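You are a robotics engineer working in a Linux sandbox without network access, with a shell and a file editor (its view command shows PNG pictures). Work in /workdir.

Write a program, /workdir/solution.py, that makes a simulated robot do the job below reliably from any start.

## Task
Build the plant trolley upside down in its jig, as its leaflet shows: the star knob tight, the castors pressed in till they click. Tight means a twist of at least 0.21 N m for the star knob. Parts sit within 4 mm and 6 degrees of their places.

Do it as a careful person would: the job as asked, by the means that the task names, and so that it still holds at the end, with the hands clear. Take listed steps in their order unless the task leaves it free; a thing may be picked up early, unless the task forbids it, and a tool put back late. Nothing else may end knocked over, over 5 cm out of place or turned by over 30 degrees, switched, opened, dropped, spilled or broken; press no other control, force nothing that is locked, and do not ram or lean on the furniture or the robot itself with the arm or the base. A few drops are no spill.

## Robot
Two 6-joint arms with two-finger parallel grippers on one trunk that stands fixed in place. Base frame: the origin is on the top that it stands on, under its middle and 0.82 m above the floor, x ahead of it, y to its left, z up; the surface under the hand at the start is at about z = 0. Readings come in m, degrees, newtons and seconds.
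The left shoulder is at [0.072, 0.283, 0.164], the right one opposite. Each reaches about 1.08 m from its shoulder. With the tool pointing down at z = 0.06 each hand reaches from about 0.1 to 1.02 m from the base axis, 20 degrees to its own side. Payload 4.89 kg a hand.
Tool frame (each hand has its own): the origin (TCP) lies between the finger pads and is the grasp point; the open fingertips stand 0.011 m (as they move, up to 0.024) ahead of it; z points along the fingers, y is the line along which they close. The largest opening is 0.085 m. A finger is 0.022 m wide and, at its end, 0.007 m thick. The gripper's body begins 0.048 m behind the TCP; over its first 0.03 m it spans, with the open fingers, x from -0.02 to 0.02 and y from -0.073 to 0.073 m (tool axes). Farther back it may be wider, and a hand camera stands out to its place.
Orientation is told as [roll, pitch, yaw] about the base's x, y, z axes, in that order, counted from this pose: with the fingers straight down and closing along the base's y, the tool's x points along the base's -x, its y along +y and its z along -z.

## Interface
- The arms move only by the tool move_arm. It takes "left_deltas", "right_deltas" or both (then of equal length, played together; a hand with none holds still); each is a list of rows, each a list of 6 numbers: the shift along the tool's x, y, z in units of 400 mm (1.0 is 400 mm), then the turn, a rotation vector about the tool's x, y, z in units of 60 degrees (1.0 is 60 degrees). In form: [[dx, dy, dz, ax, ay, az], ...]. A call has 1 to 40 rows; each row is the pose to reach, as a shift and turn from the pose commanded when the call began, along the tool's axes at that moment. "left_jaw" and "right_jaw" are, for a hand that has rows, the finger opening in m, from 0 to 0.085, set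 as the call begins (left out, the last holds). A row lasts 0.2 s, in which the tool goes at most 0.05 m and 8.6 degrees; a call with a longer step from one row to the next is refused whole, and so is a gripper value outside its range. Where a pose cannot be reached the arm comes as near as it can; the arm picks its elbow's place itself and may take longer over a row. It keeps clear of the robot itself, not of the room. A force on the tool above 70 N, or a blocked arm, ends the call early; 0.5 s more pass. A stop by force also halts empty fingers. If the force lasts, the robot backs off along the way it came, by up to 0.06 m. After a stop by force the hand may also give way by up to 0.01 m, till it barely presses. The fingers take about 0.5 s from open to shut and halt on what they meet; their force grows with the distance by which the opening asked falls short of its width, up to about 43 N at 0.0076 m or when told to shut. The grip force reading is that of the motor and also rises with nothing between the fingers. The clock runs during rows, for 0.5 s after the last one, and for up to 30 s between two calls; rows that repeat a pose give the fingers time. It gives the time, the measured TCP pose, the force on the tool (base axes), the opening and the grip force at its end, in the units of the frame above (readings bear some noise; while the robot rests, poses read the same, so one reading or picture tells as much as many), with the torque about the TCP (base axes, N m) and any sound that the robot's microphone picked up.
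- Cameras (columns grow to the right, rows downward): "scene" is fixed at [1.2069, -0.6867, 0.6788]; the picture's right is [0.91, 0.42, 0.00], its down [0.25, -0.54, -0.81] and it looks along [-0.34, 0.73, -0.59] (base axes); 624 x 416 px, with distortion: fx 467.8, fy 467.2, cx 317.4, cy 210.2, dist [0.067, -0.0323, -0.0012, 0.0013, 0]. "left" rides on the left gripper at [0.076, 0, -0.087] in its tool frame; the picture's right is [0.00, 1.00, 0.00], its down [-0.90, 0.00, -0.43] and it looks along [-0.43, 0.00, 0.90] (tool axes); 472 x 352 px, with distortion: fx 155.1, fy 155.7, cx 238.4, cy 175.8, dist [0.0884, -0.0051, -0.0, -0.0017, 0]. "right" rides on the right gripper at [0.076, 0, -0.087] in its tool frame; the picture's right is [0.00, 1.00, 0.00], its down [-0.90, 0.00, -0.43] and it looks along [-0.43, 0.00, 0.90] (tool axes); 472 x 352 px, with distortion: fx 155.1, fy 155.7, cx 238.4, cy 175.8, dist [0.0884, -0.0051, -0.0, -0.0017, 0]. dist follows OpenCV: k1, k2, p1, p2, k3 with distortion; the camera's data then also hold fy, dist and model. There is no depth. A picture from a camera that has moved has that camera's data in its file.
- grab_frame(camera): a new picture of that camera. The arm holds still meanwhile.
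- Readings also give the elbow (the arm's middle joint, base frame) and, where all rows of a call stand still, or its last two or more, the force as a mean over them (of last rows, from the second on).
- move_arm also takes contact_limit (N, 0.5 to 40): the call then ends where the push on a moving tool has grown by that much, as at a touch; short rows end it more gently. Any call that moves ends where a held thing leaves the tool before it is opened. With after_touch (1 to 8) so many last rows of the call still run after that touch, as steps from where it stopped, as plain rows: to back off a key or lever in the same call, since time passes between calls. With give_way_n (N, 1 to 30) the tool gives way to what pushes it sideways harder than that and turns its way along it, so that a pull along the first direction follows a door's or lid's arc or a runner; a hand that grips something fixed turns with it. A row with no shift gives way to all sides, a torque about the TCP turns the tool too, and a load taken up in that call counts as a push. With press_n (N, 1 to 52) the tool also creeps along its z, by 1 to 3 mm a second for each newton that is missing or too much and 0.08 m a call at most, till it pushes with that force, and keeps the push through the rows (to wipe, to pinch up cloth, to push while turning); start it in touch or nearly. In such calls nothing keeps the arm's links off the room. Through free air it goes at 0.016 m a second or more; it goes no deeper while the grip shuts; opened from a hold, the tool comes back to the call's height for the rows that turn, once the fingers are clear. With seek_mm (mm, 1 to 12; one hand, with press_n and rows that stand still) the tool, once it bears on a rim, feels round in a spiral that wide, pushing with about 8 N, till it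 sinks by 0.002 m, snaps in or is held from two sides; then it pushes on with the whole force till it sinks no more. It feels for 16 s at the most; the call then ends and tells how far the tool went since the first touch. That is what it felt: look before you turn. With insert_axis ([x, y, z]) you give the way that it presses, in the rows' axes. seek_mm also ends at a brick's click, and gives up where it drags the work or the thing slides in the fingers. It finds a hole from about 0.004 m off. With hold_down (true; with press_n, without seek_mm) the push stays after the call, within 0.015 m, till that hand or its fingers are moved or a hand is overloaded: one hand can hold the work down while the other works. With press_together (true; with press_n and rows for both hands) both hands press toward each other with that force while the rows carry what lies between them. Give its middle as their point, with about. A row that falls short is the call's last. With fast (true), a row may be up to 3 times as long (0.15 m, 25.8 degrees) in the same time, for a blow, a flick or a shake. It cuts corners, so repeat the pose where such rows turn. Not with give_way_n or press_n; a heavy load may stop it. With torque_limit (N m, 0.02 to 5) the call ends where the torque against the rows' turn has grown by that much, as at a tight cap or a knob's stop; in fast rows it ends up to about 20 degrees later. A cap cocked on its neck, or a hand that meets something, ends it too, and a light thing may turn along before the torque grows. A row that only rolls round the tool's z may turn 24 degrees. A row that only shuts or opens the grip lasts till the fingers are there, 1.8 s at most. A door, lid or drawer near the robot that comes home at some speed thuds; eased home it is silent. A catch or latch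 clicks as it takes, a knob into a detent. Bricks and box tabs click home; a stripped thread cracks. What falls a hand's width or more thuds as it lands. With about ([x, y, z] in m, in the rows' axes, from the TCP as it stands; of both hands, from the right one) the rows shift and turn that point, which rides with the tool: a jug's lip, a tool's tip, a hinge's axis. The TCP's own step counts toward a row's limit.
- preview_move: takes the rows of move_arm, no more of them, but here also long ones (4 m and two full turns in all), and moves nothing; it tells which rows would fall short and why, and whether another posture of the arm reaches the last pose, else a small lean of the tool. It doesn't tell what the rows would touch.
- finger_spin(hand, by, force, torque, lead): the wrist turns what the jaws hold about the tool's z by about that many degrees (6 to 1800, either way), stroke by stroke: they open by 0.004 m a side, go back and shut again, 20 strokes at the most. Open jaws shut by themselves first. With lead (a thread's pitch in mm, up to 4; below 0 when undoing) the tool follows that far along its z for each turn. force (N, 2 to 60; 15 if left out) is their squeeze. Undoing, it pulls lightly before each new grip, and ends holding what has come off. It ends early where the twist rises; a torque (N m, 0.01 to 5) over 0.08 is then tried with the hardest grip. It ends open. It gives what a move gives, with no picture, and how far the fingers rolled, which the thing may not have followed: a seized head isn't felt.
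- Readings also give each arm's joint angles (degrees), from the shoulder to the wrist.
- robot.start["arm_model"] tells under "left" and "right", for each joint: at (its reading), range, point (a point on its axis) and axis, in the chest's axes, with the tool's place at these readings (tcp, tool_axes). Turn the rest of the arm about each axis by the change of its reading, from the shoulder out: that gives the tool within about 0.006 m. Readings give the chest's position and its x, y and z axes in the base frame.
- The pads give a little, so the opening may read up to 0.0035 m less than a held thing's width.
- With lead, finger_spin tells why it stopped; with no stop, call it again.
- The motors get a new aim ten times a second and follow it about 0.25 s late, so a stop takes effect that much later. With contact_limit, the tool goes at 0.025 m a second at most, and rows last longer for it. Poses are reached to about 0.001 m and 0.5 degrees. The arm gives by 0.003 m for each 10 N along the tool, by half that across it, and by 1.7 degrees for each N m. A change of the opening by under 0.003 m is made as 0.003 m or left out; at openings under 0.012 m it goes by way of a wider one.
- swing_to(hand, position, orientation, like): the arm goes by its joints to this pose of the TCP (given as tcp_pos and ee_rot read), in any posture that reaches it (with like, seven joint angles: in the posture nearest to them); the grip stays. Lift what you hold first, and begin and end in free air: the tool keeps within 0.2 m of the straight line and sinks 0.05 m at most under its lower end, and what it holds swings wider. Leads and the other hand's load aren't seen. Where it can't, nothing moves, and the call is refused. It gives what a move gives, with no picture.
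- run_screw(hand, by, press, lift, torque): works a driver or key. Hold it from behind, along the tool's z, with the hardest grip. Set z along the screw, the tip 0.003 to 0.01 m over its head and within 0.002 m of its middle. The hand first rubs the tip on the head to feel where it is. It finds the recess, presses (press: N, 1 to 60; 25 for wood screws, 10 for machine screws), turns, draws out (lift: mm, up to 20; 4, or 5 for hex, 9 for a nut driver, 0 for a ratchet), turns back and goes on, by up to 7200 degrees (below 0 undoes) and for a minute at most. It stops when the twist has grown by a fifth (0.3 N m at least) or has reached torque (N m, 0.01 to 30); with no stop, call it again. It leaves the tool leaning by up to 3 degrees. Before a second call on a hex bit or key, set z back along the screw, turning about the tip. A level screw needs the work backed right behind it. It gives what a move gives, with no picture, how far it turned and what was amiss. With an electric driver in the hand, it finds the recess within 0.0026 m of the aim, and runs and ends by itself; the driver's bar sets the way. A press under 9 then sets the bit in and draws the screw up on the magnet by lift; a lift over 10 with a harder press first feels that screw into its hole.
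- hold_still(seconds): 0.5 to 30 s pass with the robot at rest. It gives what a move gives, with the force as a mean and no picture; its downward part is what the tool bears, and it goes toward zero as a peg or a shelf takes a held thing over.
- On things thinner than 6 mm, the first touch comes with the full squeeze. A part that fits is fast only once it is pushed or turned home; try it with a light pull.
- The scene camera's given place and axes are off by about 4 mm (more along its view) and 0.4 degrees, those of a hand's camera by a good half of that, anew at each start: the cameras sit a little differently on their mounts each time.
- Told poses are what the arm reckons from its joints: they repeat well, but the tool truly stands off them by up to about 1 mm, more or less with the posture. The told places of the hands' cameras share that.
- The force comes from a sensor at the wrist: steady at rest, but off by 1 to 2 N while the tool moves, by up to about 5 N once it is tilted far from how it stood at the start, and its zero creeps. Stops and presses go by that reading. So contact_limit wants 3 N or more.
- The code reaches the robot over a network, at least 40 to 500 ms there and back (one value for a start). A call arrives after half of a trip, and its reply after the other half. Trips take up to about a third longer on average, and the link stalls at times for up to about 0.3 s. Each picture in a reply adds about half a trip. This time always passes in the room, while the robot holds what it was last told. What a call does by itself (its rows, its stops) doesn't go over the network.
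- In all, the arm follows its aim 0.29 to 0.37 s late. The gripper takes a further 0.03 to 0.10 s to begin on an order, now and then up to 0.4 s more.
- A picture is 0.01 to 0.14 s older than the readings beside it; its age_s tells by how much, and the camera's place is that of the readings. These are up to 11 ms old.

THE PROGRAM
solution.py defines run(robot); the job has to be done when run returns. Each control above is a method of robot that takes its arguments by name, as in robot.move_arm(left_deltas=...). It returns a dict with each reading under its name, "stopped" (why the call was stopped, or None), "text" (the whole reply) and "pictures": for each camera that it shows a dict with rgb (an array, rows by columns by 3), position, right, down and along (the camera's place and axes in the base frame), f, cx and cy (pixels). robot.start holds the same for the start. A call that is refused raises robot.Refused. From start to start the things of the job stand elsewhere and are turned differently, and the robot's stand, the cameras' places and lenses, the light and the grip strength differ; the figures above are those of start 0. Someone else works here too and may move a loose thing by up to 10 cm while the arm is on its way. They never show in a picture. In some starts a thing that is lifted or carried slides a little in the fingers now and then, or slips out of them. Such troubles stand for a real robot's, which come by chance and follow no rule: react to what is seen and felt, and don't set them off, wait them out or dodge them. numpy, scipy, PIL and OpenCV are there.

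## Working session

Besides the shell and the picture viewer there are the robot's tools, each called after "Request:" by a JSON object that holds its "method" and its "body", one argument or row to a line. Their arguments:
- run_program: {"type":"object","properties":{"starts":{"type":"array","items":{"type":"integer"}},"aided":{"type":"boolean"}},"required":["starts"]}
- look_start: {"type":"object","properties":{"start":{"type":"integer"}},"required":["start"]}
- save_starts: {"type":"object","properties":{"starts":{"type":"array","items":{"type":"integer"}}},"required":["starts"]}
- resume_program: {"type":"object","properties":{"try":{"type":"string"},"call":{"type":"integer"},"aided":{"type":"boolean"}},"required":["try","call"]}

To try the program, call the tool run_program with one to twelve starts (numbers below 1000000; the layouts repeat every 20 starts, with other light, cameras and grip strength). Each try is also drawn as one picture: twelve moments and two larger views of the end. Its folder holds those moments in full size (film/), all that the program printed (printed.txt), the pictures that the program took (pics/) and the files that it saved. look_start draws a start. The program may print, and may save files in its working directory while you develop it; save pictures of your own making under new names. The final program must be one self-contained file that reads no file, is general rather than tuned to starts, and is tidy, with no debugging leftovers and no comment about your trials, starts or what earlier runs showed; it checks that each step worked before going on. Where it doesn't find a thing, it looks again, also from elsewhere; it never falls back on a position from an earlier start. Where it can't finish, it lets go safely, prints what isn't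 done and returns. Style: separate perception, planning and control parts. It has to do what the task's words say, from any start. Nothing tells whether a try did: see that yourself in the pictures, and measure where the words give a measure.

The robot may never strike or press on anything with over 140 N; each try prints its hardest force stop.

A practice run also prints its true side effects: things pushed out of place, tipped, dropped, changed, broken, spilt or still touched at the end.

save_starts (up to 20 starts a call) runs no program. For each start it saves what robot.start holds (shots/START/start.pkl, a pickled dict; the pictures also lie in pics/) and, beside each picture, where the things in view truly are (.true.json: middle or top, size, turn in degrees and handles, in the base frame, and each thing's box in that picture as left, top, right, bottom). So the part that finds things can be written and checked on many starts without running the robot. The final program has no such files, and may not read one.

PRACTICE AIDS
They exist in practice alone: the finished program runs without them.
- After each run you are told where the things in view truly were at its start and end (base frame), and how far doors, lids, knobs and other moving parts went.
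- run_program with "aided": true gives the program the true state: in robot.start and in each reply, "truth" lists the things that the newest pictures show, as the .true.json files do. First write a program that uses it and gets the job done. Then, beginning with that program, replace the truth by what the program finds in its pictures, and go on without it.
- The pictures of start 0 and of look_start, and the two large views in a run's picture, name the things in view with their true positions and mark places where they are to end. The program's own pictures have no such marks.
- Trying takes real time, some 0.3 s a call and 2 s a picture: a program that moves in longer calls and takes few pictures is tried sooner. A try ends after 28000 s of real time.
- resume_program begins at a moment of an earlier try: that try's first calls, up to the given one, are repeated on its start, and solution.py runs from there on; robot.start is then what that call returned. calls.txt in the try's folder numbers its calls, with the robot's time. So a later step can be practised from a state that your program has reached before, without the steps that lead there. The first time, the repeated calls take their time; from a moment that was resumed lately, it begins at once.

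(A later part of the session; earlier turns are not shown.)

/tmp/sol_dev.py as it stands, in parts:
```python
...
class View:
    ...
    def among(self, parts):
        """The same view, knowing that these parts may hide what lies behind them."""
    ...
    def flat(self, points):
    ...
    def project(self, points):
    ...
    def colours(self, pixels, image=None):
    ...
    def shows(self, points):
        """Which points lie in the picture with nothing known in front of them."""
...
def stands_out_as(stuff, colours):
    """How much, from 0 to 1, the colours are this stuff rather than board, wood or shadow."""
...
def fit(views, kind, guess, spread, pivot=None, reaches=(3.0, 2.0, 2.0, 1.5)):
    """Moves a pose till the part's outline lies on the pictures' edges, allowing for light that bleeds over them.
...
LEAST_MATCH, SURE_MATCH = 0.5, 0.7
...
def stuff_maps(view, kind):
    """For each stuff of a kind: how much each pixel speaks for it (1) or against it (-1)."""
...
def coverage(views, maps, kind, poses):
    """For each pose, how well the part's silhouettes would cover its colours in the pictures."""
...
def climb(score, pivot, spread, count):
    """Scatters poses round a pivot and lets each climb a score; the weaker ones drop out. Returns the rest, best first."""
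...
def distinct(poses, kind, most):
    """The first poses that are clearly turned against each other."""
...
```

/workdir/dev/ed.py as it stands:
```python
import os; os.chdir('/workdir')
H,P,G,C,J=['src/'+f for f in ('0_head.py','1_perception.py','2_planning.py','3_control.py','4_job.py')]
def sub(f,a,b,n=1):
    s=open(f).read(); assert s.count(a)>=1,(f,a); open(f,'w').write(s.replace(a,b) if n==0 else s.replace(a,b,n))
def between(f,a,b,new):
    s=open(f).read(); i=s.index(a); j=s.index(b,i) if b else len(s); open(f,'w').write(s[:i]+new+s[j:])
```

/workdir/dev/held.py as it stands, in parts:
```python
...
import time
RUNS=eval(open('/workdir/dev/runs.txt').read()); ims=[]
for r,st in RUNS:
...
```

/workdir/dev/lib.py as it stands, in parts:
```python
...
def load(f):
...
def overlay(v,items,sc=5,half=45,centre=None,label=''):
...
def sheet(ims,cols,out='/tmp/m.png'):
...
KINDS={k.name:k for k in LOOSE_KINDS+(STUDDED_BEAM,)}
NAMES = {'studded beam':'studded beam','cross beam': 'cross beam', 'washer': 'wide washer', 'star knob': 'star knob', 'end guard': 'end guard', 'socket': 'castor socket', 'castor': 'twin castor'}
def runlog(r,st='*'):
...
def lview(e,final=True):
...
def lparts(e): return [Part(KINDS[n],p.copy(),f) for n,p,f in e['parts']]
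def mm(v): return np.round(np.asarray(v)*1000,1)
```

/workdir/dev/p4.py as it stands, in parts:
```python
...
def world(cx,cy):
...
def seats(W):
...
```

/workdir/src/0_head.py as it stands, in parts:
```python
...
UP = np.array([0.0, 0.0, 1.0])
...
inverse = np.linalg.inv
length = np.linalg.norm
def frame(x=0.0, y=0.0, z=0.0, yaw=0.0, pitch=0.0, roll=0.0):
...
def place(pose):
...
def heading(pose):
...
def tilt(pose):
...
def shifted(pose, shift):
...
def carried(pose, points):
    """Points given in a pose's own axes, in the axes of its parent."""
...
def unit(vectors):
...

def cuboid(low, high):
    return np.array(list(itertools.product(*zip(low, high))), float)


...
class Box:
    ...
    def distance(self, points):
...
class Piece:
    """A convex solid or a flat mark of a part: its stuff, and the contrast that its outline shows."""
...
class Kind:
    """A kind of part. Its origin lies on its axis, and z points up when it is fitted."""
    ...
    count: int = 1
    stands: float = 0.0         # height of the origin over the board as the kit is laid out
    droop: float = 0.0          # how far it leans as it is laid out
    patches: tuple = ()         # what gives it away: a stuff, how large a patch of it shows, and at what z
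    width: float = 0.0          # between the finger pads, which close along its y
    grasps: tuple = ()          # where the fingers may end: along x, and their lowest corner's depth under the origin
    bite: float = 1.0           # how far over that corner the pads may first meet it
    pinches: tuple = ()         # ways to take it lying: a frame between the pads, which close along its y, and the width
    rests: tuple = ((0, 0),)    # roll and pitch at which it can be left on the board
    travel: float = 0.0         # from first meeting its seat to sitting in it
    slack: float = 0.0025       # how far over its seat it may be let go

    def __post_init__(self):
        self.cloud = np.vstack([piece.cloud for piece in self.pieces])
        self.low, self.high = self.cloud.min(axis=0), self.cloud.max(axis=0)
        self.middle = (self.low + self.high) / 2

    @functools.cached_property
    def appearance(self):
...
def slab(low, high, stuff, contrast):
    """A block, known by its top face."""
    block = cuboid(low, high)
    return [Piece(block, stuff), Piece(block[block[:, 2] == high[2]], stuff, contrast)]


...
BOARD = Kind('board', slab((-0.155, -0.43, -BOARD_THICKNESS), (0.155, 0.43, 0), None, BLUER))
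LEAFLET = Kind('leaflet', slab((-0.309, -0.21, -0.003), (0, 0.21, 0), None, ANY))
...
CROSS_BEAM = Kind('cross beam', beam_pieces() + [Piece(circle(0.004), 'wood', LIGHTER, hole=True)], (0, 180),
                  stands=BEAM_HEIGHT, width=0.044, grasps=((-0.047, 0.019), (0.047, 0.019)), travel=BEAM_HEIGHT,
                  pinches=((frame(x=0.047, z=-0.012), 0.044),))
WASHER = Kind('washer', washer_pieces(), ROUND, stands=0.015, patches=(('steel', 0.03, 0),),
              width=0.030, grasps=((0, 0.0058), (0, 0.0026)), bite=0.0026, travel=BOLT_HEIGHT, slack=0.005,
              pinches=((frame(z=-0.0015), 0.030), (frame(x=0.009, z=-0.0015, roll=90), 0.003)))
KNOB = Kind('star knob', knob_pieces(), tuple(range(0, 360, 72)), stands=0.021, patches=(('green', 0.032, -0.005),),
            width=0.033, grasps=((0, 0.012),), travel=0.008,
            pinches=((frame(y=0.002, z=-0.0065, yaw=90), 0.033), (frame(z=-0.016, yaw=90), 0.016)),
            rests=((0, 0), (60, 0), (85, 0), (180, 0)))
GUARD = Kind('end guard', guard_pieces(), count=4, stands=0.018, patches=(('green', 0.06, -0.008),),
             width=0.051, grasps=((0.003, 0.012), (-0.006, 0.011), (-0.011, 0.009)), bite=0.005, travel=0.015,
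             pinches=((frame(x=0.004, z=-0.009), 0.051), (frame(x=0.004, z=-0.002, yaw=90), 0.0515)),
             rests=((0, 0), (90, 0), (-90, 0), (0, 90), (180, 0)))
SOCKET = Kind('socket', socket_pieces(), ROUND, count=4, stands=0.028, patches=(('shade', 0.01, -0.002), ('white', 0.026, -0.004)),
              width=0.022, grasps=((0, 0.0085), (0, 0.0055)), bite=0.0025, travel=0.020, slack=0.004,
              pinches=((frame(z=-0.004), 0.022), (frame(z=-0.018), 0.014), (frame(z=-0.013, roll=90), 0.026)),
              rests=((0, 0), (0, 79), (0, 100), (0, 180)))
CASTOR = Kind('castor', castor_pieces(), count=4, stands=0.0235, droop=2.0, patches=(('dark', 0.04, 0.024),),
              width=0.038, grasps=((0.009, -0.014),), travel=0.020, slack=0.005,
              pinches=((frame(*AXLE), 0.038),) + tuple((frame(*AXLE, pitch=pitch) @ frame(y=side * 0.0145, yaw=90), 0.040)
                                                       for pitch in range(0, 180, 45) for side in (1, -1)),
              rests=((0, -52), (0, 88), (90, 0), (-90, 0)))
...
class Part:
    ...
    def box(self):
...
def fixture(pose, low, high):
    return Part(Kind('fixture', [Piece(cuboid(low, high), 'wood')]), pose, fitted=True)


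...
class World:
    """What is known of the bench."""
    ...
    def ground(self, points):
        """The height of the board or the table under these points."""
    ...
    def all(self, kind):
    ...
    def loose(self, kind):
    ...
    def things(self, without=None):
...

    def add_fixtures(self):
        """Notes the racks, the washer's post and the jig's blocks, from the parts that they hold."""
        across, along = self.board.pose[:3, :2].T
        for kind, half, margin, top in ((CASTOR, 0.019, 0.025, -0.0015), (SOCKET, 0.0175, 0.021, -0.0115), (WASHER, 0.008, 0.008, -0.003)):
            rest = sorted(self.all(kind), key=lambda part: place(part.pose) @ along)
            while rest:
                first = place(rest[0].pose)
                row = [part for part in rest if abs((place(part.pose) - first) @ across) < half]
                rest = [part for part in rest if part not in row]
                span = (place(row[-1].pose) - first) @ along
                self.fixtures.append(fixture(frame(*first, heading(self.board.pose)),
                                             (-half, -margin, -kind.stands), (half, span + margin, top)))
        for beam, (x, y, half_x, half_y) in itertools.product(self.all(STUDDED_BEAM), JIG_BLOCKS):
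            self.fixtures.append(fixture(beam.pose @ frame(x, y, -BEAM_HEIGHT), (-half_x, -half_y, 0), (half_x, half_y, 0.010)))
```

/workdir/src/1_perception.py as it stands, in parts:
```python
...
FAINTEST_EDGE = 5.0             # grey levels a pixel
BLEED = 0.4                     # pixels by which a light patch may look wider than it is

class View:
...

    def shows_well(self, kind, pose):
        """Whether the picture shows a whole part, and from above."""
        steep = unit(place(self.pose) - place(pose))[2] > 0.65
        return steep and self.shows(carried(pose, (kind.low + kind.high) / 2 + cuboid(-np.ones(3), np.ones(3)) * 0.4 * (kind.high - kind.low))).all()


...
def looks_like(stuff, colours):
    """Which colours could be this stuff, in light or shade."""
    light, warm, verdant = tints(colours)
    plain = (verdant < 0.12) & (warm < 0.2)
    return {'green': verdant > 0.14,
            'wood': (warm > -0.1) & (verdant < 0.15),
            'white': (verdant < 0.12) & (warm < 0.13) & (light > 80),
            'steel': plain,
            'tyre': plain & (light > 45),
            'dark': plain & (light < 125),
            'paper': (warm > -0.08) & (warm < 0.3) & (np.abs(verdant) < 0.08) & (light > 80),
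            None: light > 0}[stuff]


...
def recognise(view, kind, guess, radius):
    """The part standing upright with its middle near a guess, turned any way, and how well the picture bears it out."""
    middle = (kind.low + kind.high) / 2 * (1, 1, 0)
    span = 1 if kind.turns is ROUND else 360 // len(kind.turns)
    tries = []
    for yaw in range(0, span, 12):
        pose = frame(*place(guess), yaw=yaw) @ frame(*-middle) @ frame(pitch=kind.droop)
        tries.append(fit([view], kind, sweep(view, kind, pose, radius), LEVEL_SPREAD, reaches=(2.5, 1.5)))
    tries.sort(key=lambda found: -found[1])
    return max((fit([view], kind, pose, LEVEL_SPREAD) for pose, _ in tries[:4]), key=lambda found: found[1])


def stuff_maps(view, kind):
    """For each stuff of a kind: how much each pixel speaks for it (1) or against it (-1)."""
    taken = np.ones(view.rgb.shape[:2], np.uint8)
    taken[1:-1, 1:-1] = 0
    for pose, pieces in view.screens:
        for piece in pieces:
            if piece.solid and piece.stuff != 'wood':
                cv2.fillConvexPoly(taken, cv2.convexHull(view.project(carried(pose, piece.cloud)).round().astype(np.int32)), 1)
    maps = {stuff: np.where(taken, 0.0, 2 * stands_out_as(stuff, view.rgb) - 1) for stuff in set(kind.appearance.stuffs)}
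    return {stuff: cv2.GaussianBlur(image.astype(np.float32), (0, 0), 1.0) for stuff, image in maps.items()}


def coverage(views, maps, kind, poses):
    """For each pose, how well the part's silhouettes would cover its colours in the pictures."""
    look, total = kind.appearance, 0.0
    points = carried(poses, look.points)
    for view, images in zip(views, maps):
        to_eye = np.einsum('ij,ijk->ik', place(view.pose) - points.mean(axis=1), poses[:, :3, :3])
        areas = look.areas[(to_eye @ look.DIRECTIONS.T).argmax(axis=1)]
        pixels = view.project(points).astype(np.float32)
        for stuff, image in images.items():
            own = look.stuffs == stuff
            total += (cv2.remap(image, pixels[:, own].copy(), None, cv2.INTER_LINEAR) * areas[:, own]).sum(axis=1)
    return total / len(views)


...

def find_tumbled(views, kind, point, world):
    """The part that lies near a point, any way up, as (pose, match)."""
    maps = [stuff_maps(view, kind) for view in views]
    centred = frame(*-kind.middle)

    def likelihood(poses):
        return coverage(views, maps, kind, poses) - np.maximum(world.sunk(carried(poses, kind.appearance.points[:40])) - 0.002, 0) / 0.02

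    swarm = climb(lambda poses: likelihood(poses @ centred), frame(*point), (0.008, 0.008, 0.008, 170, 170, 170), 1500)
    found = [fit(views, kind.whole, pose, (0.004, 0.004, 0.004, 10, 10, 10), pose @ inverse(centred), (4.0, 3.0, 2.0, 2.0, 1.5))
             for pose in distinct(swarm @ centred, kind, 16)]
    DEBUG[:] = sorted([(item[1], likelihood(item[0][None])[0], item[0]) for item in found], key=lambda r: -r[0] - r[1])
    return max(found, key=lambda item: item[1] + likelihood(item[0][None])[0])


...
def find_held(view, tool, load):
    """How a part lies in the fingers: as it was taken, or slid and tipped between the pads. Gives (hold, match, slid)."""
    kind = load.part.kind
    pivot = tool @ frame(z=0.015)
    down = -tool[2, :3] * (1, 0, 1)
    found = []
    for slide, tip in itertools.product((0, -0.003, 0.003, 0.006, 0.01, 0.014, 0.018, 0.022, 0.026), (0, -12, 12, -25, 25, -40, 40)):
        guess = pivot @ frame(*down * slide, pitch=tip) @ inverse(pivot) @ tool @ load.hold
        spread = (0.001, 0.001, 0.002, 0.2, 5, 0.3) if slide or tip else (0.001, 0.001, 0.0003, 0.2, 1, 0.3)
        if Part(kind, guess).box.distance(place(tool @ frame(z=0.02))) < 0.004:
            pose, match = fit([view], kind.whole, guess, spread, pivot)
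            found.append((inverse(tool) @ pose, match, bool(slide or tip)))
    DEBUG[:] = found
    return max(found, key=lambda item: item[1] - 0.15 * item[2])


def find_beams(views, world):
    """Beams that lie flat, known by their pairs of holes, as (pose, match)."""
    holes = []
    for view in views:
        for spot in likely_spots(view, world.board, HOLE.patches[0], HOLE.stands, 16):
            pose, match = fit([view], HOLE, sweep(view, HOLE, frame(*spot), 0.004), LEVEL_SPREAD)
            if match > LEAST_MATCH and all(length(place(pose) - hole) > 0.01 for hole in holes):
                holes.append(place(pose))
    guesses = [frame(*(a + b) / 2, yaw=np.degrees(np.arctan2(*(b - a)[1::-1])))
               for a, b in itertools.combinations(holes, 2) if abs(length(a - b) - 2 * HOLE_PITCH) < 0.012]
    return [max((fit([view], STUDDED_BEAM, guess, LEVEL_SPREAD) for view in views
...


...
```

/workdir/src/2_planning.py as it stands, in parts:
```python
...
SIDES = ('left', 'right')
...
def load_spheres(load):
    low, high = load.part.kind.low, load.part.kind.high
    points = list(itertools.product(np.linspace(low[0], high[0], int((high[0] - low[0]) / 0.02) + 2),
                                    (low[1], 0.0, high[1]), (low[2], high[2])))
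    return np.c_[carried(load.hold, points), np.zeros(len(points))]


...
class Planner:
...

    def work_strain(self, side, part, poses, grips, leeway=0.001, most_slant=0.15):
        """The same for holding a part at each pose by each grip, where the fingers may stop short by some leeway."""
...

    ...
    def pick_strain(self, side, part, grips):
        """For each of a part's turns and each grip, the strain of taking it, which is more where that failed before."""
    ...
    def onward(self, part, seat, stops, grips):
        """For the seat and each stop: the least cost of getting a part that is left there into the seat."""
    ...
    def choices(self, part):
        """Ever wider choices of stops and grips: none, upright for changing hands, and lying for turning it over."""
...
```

```bash
cd /workdir && sed -i 's/most_slant=0.15/most_slant=0.22/' src/2_planning.py && cd dev && cat > p8.py <<'E'
from p4 import *
import warnings; warnings.simplefilter('ignore')
st=pickle.load(open('/workdir/shots/0/start.pkl','rb'))
rng=np.random.default_rng(1)
TRUE={KNOB:[(0,0),(60,0),(90,0),(180,0)],SOCKET:[(0,0),(0,78.7),(0,180)],WASHER:[(0,0)],GUARD:[(0,0)],CASTOR:CASTOR.rests}
for name in sys.argv[1:]:
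    kind=KINDS[name]
    W=world(0.585,0.1); pl=Planner(st,W); gen=seats(W); seat=next(gen); skip=kind.count//2
    while seat.kind is not kind or skip:
        skip-=seat.kind is kind
        p=W.loose(seat.kind)[0]; p.pose=seat.pose; p.fitted=True; seat=gen.send(p)
    part=W.loose(kind)[-1]; a=place(part.pose).copy(); b=place(seat.pose)
    t0=time.time(); stops,grips=list(pl.choices(part))[-1]; left,tot=pl.onward(part,seat,stops,grips); print(name,len(stops),'stops %.0fs'%(time.time()-t0))
    for rest0 in TRUE[kind]:
      for near in (0,1):
        bad=[];costs=[]
        for it in range(30):
            while True:
                xy=(a+(b-a)*rng.uniform())[:2]+rng.normal(size=2)*0.05
                rest=frame(yaw=rng.uniform(0,360))@frame(roll=rest0[0],pitch=rest0[1])
                part.pose=shifted(rest,np.r_[xy,0.012-carried(rest,kind.cloud)[:,2].min()])
                gap=min(t.box.distance(part.cloud).min() for t in W.things(part))
                if abs(xy[0]-0.855)<0.15 and gap>0 and (gap<0.002)==near: break
            c=min((pl.pick_strain(s,part,grips).min(axis=0)+tot[:,i].min(axis=0)).min() for i,s in enumerate(SIDES)); costs.append(c)
            if not np.isfinite(c): bad.append((np.round(xy,3).tolist(),round(heading(rest))))
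        print('  ',rest0,'touching' if near else 'free','no plan',len(bad),'median cost %.0f'%np.median(costs),bad[:4],flush=True)
E
(timeout 570 python3 p8.py socket washer > /tmp/a.txt 2>&1 &) ; timeout 570 python3 p8.py "star knob" castor "end guard" > /tmp/b.txt 2>&1; while pgrep -f p8.py >/dev/null; do sleep 2; done; cat /tmp/a.txt /tmp/b.txt
```

```text
socket 234 stops 25s
   (0, 0) free no plan 0 median cost 1 []
   (0, 0) touching no plan 0 median cost 3 []
   (0, 78.7) free no plan 1 median cost 24 [([0.803, 0.324], -70)]
   (0, 78.7) touching no plan 9 median cost 26 [([0.797, 0.34], -50), ([0.869, 0.34], -132), ([0.89, 0.244], 83), ([0.888, 0.133], 162)]
   (0, 180) free no plan 0 median cost 40 []
   (0, 180) touching no plan 3 median cost 42 [([0.813, 0.123], -136), ([0.889, 0.204], -170), ([0.817, 0.124], -63)]
washer 5 stops 1s
   (0, 0) free no plan 0 median cost 5 []
   (0, 0) touching no plan 7 median cost 6 [([0.903, 0.136], 86), ([0.9, 0.053], -128), ([0.978, 0.128], -130), ([0.912, 0.052], 126)]
star knob 180 stops 5s
   (0, 0) free no plan 1 median cost 0 [([0.812, 0.139], 147)]
   (0, 0) touching no plan 6 median cost 5 [([0.806, 0.128], 82), ([0.812, 0.052], -24), ([0.815, 0.044], -31), ([0.895, 0.047], 21)]
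   (60, 0) free no plan 5 median cost 14 [([0.81, -0.024], -169), ([0.807, 0.228], 168), ([0.82, 0.239], 133), ([0.807, 0.173], -28)]
   (60, 0) touching no plan 19 median cost inf [([0.799, 0.132], -123), ([0.742, 0.129], 72), ([0.812, 0.213], -26), ([0.819, 0.19], 145)]
   (90, 0) free no plan 3 median cost 21 [([0.723, 0.299], -112), ([0.752, 0.287], -67), ([0.802, 0.221], -150)]
   (90, 0) touching no plan 19 median cost inf [([0.806, 0.156], -48), ([0.796, 0.052], -110), ([0.897, 0.198], 160), ([0.813, 0.176], -28)]
   (180, 0) free no plan 0 median cost 47 []
   (180, 0) touching no plan 2 median cost 47 [([0.811, 0.129], 172), ([0.899, 0.129], -98)]
castor 456 stops 12s
   (0, -52) free no plan 0 median cost 10 []
   (0, -52) touching no plan 0 median cost 10 []
   (0, 88) free no plan 1 median cost 17 [([0.899, 0.315], 91)]
   (0, 88) touching no plan 4 median cost 19 [([0.804, 0.108], 98), ([0.792, 0.37], -82), ([0.853, 0.292], 174), ([0.877, 0.279], 157)]
   (90, 0) free no plan 0 median cost 21 []
   (90, 0) touching no plan 0 median cost 21 []
   (-90, 0) free no plan 0 median cost 19 []
   (-90, 0) touching no plan 0 median cost 21 []
end guard 540 stops 10s
   (0, 0) free no plan 0 median cost 0 []
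   (0, 0) touching no plan 0 median cost 1 []
```

```bash
cd /workdir && cat > /tmp/e3.py <<'E'
import sys; sys.path.insert(0,'/workdir/dev')
from ed import *
sub(H,'''def cuboid(low, high):
    return np.array(list(itertools.product(*zip(low, high))), float)''','''def cuboid(low, high, steps=(2, 2, 2)):
    return np.array(list(itertools.product(*map(np.linspace, low, high, steps))))''')
sub(H,'''    block = cuboid(low, high)
    return [Piece(block, stuff), Piece(block[block[:, 2] == high[2]], stuff, contrast)]''','''    return [Piece(cuboid(low, high, (15, 5, 2)), stuff), Piece(cuboid(high, low, (2, 2, 1)), stuff, contrast)]''')
sub(H,"    rests: tuple = ((0, 0),)    # roll and pitch at which it can be left on the board\n","    rests: tuple = ((0, 0),)    # roll and pitch at which it can be left on the board\n    tumbles: float = 170.0      # how far it tips over when it falls\n")
sub(H,"pinches=((frame(x=0.047, z=-0.012), 0.044),))","pinches=((frame(x=0.047, z=-0.012), 0.044),), tumbles=8.0)")
sub(H,"(frame(x=0.009, z=-0.0015, roll=90), 0.003)))","(frame(x=0.009, z=-0.0015, roll=90), 0.003)), tumbles=25.0)")
sub(H,"(frame(z=-0.016, yaw=90), 0.016)),","(frame(z=-0.016, yaw=90), 0.016),\n                     (frame(z=-0.0105, roll=90), 0.021)),")
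sub(H,"    return Part(Kind('fixture', [Piece(cuboid(low, high), 'wood')]), pose, fitted=True)","    return Part(Kind('fixture', slab(low, high, 'wood', None)), pose, fitted=True)")
sub(H,'''    def add_fixtures(self):''','''    def near(self, point, without=None):
        return [thing for thing in self.things(without) if thing.box.distance(point) < 0.15]

    def add_fixtures(self):''')
sub(G,'''    low, high = load.part.kind.low, load.part.kind.high
    points = list(itertools.product(np.linspace(low[0], high[0], int((high[0] - low[0]) / 0.02) + 2),
                                    (low[1], 0.0, high[1]), (low[2], high[2])))
    return np.c_[carried(load.hold, points), np.zeros(len(points))]''','''    kind = load.part.kind
    points = cuboid(kind.low, kind.high, ((kind.high - kind.low) / 0.02).astype(int) + 2)
    return np.c_[carried(load.hold, points), np.zeros(len(points))]''')
sub(P,'''    def shows_well(self, kind, pose):''','''    def silhouette(self, clouds):
        """Which pixels some convex solids cover."""
        covered = np.zeros(self.rgb.shape[:2], np.uint8)
        for cloud in clouds:
            ahead = cloud[np.abs(self.flat(cloud)).max(axis=1) < 2.5]
            if len(ahead):
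                cv2.fillConvexPoly(covered, cv2.convexHull(self.project(ahead).round().astype(np.int32)), 1)
        return covered > 0

    def shows_well(self, kind, pose):''')
sub(P,"self.shows(carried(pose, (kind.low + kind.high) / 2 + cuboid(-np.ones(3), np.ones(3)) * 0.4 * (kind.high - kind.low))).all()","self.shows(carried(pose, 0.2 * kind.middle + 0.8 * cuboid(kind.low, kind.high))).all()")
between(P,'def stuff_maps','def coverage','''def stuff_maps(view, kind, world):
    """For each stuff of a kind: how much each pixel speaks for it (1) or against it (-1); 0 where a look-alike is known."""
    stuffs = set(kind.appearance.stuffs)
    alike = {None} | stuffs | (GREYS if stuffs & GREYS else set())
    known = view.silhouette(carried(pose, piece.cloud) for pose, pieces in view.among(world.things()).screens
                            for piece in pieces if piece.solid and piece.stuff in alike)
    if 'wood' in stuffs:
        known |= ~view.silhouette([world.board.cloud])
    known[[0, -1]] = known[:, [0, -1]] = True
    maps = {stuff: np.where(known, 0.0, 2 * stands_out_as(stuff, view.rgb) - 1) for stuff in stuffs}
    return {stuff: cv2.GaussianBlur(image.astype(np.float32), (0, 0), 1.0) for stuff, image in maps.items()}


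def stray_spots(views, kind, world, near, most):
    """Points where the pictures show a kind's colours on nothing known, the clearest and the nearest first."""
    pitch, size = 0.003, np.sort(kind.high - kind.low)[1]
    plane = np.stack(np.meshgrid(*(np.arange(-half, half, pitch) for half in BOARD.high[:2] + 0.08), [0], indexing='ij'), -1)[:, :, 0]
    layers = np.array([carried(world.board.pose, plane + UP * height) for height in (0.004, 0.016, 0.03, 0.045)])
    total, count = np.zeros((2,) + layers.shape[:3], np.float32)
    for view in views:
        likeness = np.clip(np.max(list(stuff_maps(view, kind, world).values()), axis=0) + 0.5, 0, 1)
        shown = view.shows(layers.reshape(-1, 3)).reshape(count.shape) & (unit(place(view.pose) - layers)[..., 2] > 0.6)
        total += shown * view.colours(view.project(layers), np.dstack([likeness] * 3))[..., 0] ** 3
        count += shown
    clearness = np.array([cv2.GaussianBlur(layer, (0, 0), 0.25 * size / pitch) - cv2.GaussianBlur(layer, (0, 0), 0.7 * size / pitch)
                          for layer in total / (count + 0.5)])
    clearness /= 1 + length(layers - near, axis=-1) / 0.3
    best = clearness.max(axis=0)
    peaks = np.argwhere((best > 0.02) & (best == cv2.dilate(best, np.ones((13, 13)))))
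    return [layers[clearness[:, i, j].argmax(), i, j] for i, j in sorted(peaks, key=lambda peak: -best[tuple(peak)])[:most]]


''')
sub(P,"BLEED = 0.4 ","GREYS = {'white', 'steel', 'tyre', 'dark'}\nBLEED = 0.4 ")
between(P,'def find_tumbled','def find_beams','''def settled(kind, pose, world):
    """A measured pose, set right by what is under the part: level if it nearly is, and bearing on the nearest support."""
    if kind is WASHER and pose[2, 2] < 0:
        pose = pose @ frame(*2 * kind.middle, roll=180)
    if abs(pose[2, 2]) > 0.993 and kind is not CROSS_BEAM:
        pose = frame(*carried(pose, [kind.middle])[0], heading(pose), roll=180 * (pose[2, 2] < 0)) @ frame(*-kind.middle)
    cloud = carried(pose, kind.cloud)
    gaps = [cloud[:, 2] - world.ground(cloud)]
    for thing in world.near(place(pose)):
        gap = cloud[:, 2] - thing.cloud[:, 2].max()
        gaps.append(gap[(gap > -0.003) & (thing.box.distance(cloud - np.outer(gap + 0.001, UP)) < 0)])
    least = np.concatenate(gaps).min()
    return shifted(pose, -least * UP) if least < 0.003 else pose


def find_tumbled(views, kind, point, world):
    """The part that lies near a point, any way up, as (pose, match)."""
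    maps = [stuff_maps(view, kind, world) for view in views]
    things = world.near(point)
    views = [view.among(things) for view in views]
    boxes = [thing.box for thing in things if thing.box.distance(point) < length(kind.high - kind.low)]
    centred = frame(*-kind.middle)

    def likelihood(poses):
        """Its colours count for a pose, and reaching into the ground or, unless it stands in a hole, into things against it."""
        clouds = carried(poses, kind.appearance.points[:40])
        sunk = [world.ground(clouds) - clouds[..., 2]] + [-box.distance(clouds) * (poses[:, 2, 2:3] < 0.99) for box in boxes]
        return coverage(views, maps, kind, poses) - np.clip(np.max(sunk, axis=(0, 2)) - 0.002, 0, None) / 0.02

    shift = max(0.008, (kind.high - kind.low).max() / 7)
    swarm = climb(lambda poses: likelihood(poses @ centred), frame(*point), (shift, shift, 0.008, kind.tumbles, kind.tumbles, 170), 1500)
    found = [fit(views, kind.whole, pose, (0.004, 0.004, 0.004, 10, 10, 10), pose @ inverse(centred), (4.0, 3.0, 2.0, 2.0, 1.5))
             for pose in distinct(swarm @ centred, kind, 16)]
    scores = likelihood(np.array([pose for pose, _ in found]))
    DEBUG[:] = sorted([(item[1], score, item[0]) for item, score in zip(found, scores)], key=lambda r: -r[0] - r[1])
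    best = (scores + [match for _, match in found]).argmax()
    return settled(kind, found[best][0], world), found[best][1] * (scores[best] > 0.1)


DEBUG = []


def find_held(view, tool, load):
    """How a part lies in the fingers: as it was taken, or slid and tipped between the pads. Gives (hold, slid)."""
    kind, pivot = load.part.kind, tool @ frame(z=0.015)
    edges = kind if (tool @ load.hold)[2, 2] > 0.97 else kind.whole
    pose, match = fit([view], edges, tool @ load.hold, (0.001, 0.002, 0.0003, 0.2, 0.5, 0.3), pivot, (4.0, 3.0, 2.0, 1.5))
    found = [(match, pose if match > LEAST_MATCH else tool @ load.hold, False)]
    if match < 0.85:
        down = -tool[2, :3] * (1, 0, 1)
        for slide, tip in itertools.product((0, -0.004, 0.003, 0.006, 0.01, 0.014, 0.018, 0.022, 0.026), (0, -12, 12, -25, 25, -40, 40)):
            guess = pivot @ frame(*down * slide, pitch=tip) @ inverse(pivot) @ found[0][1]
            if Part(kind, guess).box.distance(place(tool @ frame(z=0.02))) < 0.004:
                pose, match = fit([view], edges, guess, (0.001, 0.001, 0.002, 0.2, 5, 0.3), pivot)
                found.append((match - 0.15 if match > LEAST_MATCH + 0.05 else 0.0, pose, True))
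    DEBUG[:] = found
    _, pose, slid = max(found, key=lambda item: item[0])
    return inverse(tool) @ pose, slid


''')
sub(P,"return {'green': verdant > 0.14,","return {'green': verdant > 0.09,")
sub(P,"    middle = (kind.low + kind.high) / 2 * (1, 1, 0)\n","    middle = kind.middle * (1, 1, 0)\n")
E
python3 /tmp/e3.py; cat > dev/r4.py <<'E'
from lib import *
import time
from p4 import world
L=runlog(int(sys.argv[1])); cl=[e for e in L if e['tag']=='closeup']; ims=[]; mode=sys.argv[2]
groups=[]
for e in cl:
    if not groups or groups[-1][0]['part']!=e['part']: groups.append([])
    groups[-1].append(e)
FIX=world(0.59,0.1).fixtures
import pickle
try: KNOWN=pickle.load(open('/tmp/known.pkl','rb'))
except Exception: KNOWN={}
for i in (map(int,sys.argv[3:]) if sys.argv[3:] else range(len(groups))):
    es=groups[i]; j=[k for k,e in enumerate(L) if e is es[0]][0]
    P=lparts(es[0]); p=P[es[0]['part']]; p.lost=True
    for k in range(i): P[groups[k][0]['part']].pose=KNOWN.get(k,P[groups[k][0]['part']].pose)
    W=World(Part(BOARD,es[0]['board']),Part(LEAFLET,es[0]['leaflet']),P,FIX)
    c=place(p.box.pose); t=min([t for t in es[-1]['truth'] if t['name']==NAMES[p.kind.name]],key=lambda t:length(np.array(t['centre'])-c))
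    t0=time.time(); sp=stray_spots([lview(e) for e in L[j-2:j]],p.kind,W,c+(0.05,-0.05,0.05),5)
    print(i,p.kind.name,'spots %.1fs'%(time.time()-t0),[int(length(s-t['centre'])*1e3) for s in sp])
    if mode=='spots': continue
    spot=min(sp,key=lambda s:length(s-t['centre']))
    if mode=='far': es=L[j-2:j]
    if mode=='all': es=es+L[j-2:j]
    views=[lview(e) for e in es]
    t0=time.time(); q,m=find_tumbled(views,p.kind,spot,W); KNOWN[i]=q
    print('   true tilt',t['tilt'],'%.1f s'%(time.time()-t0),len(views),'settled',mm(np.array(t['centre'])-carried(q,[p.kind.middle])[0]))
    for m,s2,q in DEBUG[:2]: print('    m %.2f cover %.2f tilt %.0f'%(m,s2,tilt(q)),mm(np.array(t['centre'])-carried(q,[p.kind.middle])[0]))
    ims+=[overlay(v,[(p.kind.whole,DEBUG[0][2])],3,42) for v in views[:2]]
if ims: sheet(ims,6); pickle.dump(KNOWN,open('/tmp/known.pkl','wb'))
E
cd dev; rm -f /tmp/known.pkl; python3 r4.py 15 all
```

```text
0 castor spots 1.2s [15, 118, 147, 191, 85]
   true tilt 85 14.1 s 5 settled [ 0.2 -1.  -1.3]
    m 0.80 cover 0.40 tilt 85 [ 0.2 -1.   1.4]
    m 0.83 cover 0.35 tilt 85 [ 0.7 -1.6  1.6]
1 castor spots 0.7s [20, 86, 60, 223, 233]
   true tilt 90 13.7 s 5 settled [-0.1 -4.6  0. ]
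    m 0.87 cover 0.07 tilt 83 [-0.1 -4.6  3.7]
    m 0.71 cover 0.09 tilt 91 [-4.2 -0.6  2.2]
2 castor spots 0.7s [25, 75, 207, 248, 309]
   true tilt 83 7.9 s 5 settled [ 0.8 -2.3 -2.2]
    m 0.56 cover 0.45 tilt 89 [ 0.8 -2.3 -0.7]
    m 0.50 cover 0.38 tilt 97 [ 3.4 -1.4 -6.8]
3 castor spots 0.6s [7, 135, 63, 130, 107]
   true tilt 118 9.9 s 5 settled [ 1.  -2.2 -1.2]
    m 0.58 cover 0.42 tilt 115 [ 1.  -2.2  1.6]
    m 0.58 cover 0.35 tilt 89 [ 1.5 -2.6  4.2]
4 socket spots 0.7s [10, 150, 145, 87, 211]
   true tilt 180 5.5 s 5 settled [ 0.3 -1.7  0. ]
    m 0.93 cover 0.50 tilt 177 [ 0.3 -1.7  0.7]
    m 0.70 cover 0.30 tilt 160 [ 1.4 -4.9 -0.5]
5 socket spots 0.7s [32, 259, 118, 143, 72]
   true tilt 0 6.8 s 5 settled [ 1.  -2.1  0. ]
    m 0.99 cover 0.52 tilt 3 [ 1.  -2.1  2.2]
    m 0.98 cover 0.52 tilt 5 [ 2.2 -2.   1.9]
6 socket spots 0.6s [139, 134, 10, 159, 117]
   true tilt 0 6.7 s 5 settled [ 1.  -0.9  0. ]
    m 0.98 cover 0.54 tilt 4 [ 1.  -0.9  1.9]
    m 0.96 cover 0.52 tilt 9 [ 1.7 -3.1  1.7]
7 socket spots 0.7s [99, 8, 130, 245, 301]
   true tilt 77 6.1 s 5 settled [ 0.8 -1.8 -0.7]
    m 0.94 cover 0.72 tilt 77 [ 0.8 -1.8  1.9]
    m 0.96 cover 0.64 tilt 76 [ 0.8 -1.9  1.9]
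8 star knob spots 0.8s [7, 190, 119]
   true tilt 180 10.2 s 5 settled [ 1.  -3.1  0.5]
    m 0.90 cover 0.90 tilt 179 [ 1.  -3.1  1. ]
    m 0.90 cover 0.90 tilt 179 [ 0.5 -0.8  0.7]
9 washer spots 0.7s [33, 108, 137, 7, 98]
   true tilt 20 4.5 s 5 settled [ 0.6 -1.9  0.2]
    m 0.99 cover 0.79 tilt 17 [ 0.6 -1.9  2.4]
10 end guard spots 0.7s [21, 217, 143, 152]
   true tilt 0 8.3 s 5 settled [1.9 0.8 0. ]
    m 0.89 cover 0.82 tilt 1 [1.9 0.8 0.6]
    m 0.72 cover 0.85 tilt 178 [ 1.9  0.5 -0.2]
11 end guard spots 0.7s [36, 133, 197, 137, 163]
   true tilt 0 9.2 s 5 settled [1.4 0.6 0. ]
    m 0.98 cover 0.92 tilt 2 [ 1.4  0.6 -0.3]
    m 0.84 cover 0.87 tilt 1 [1.3 0.9 0.4]
```

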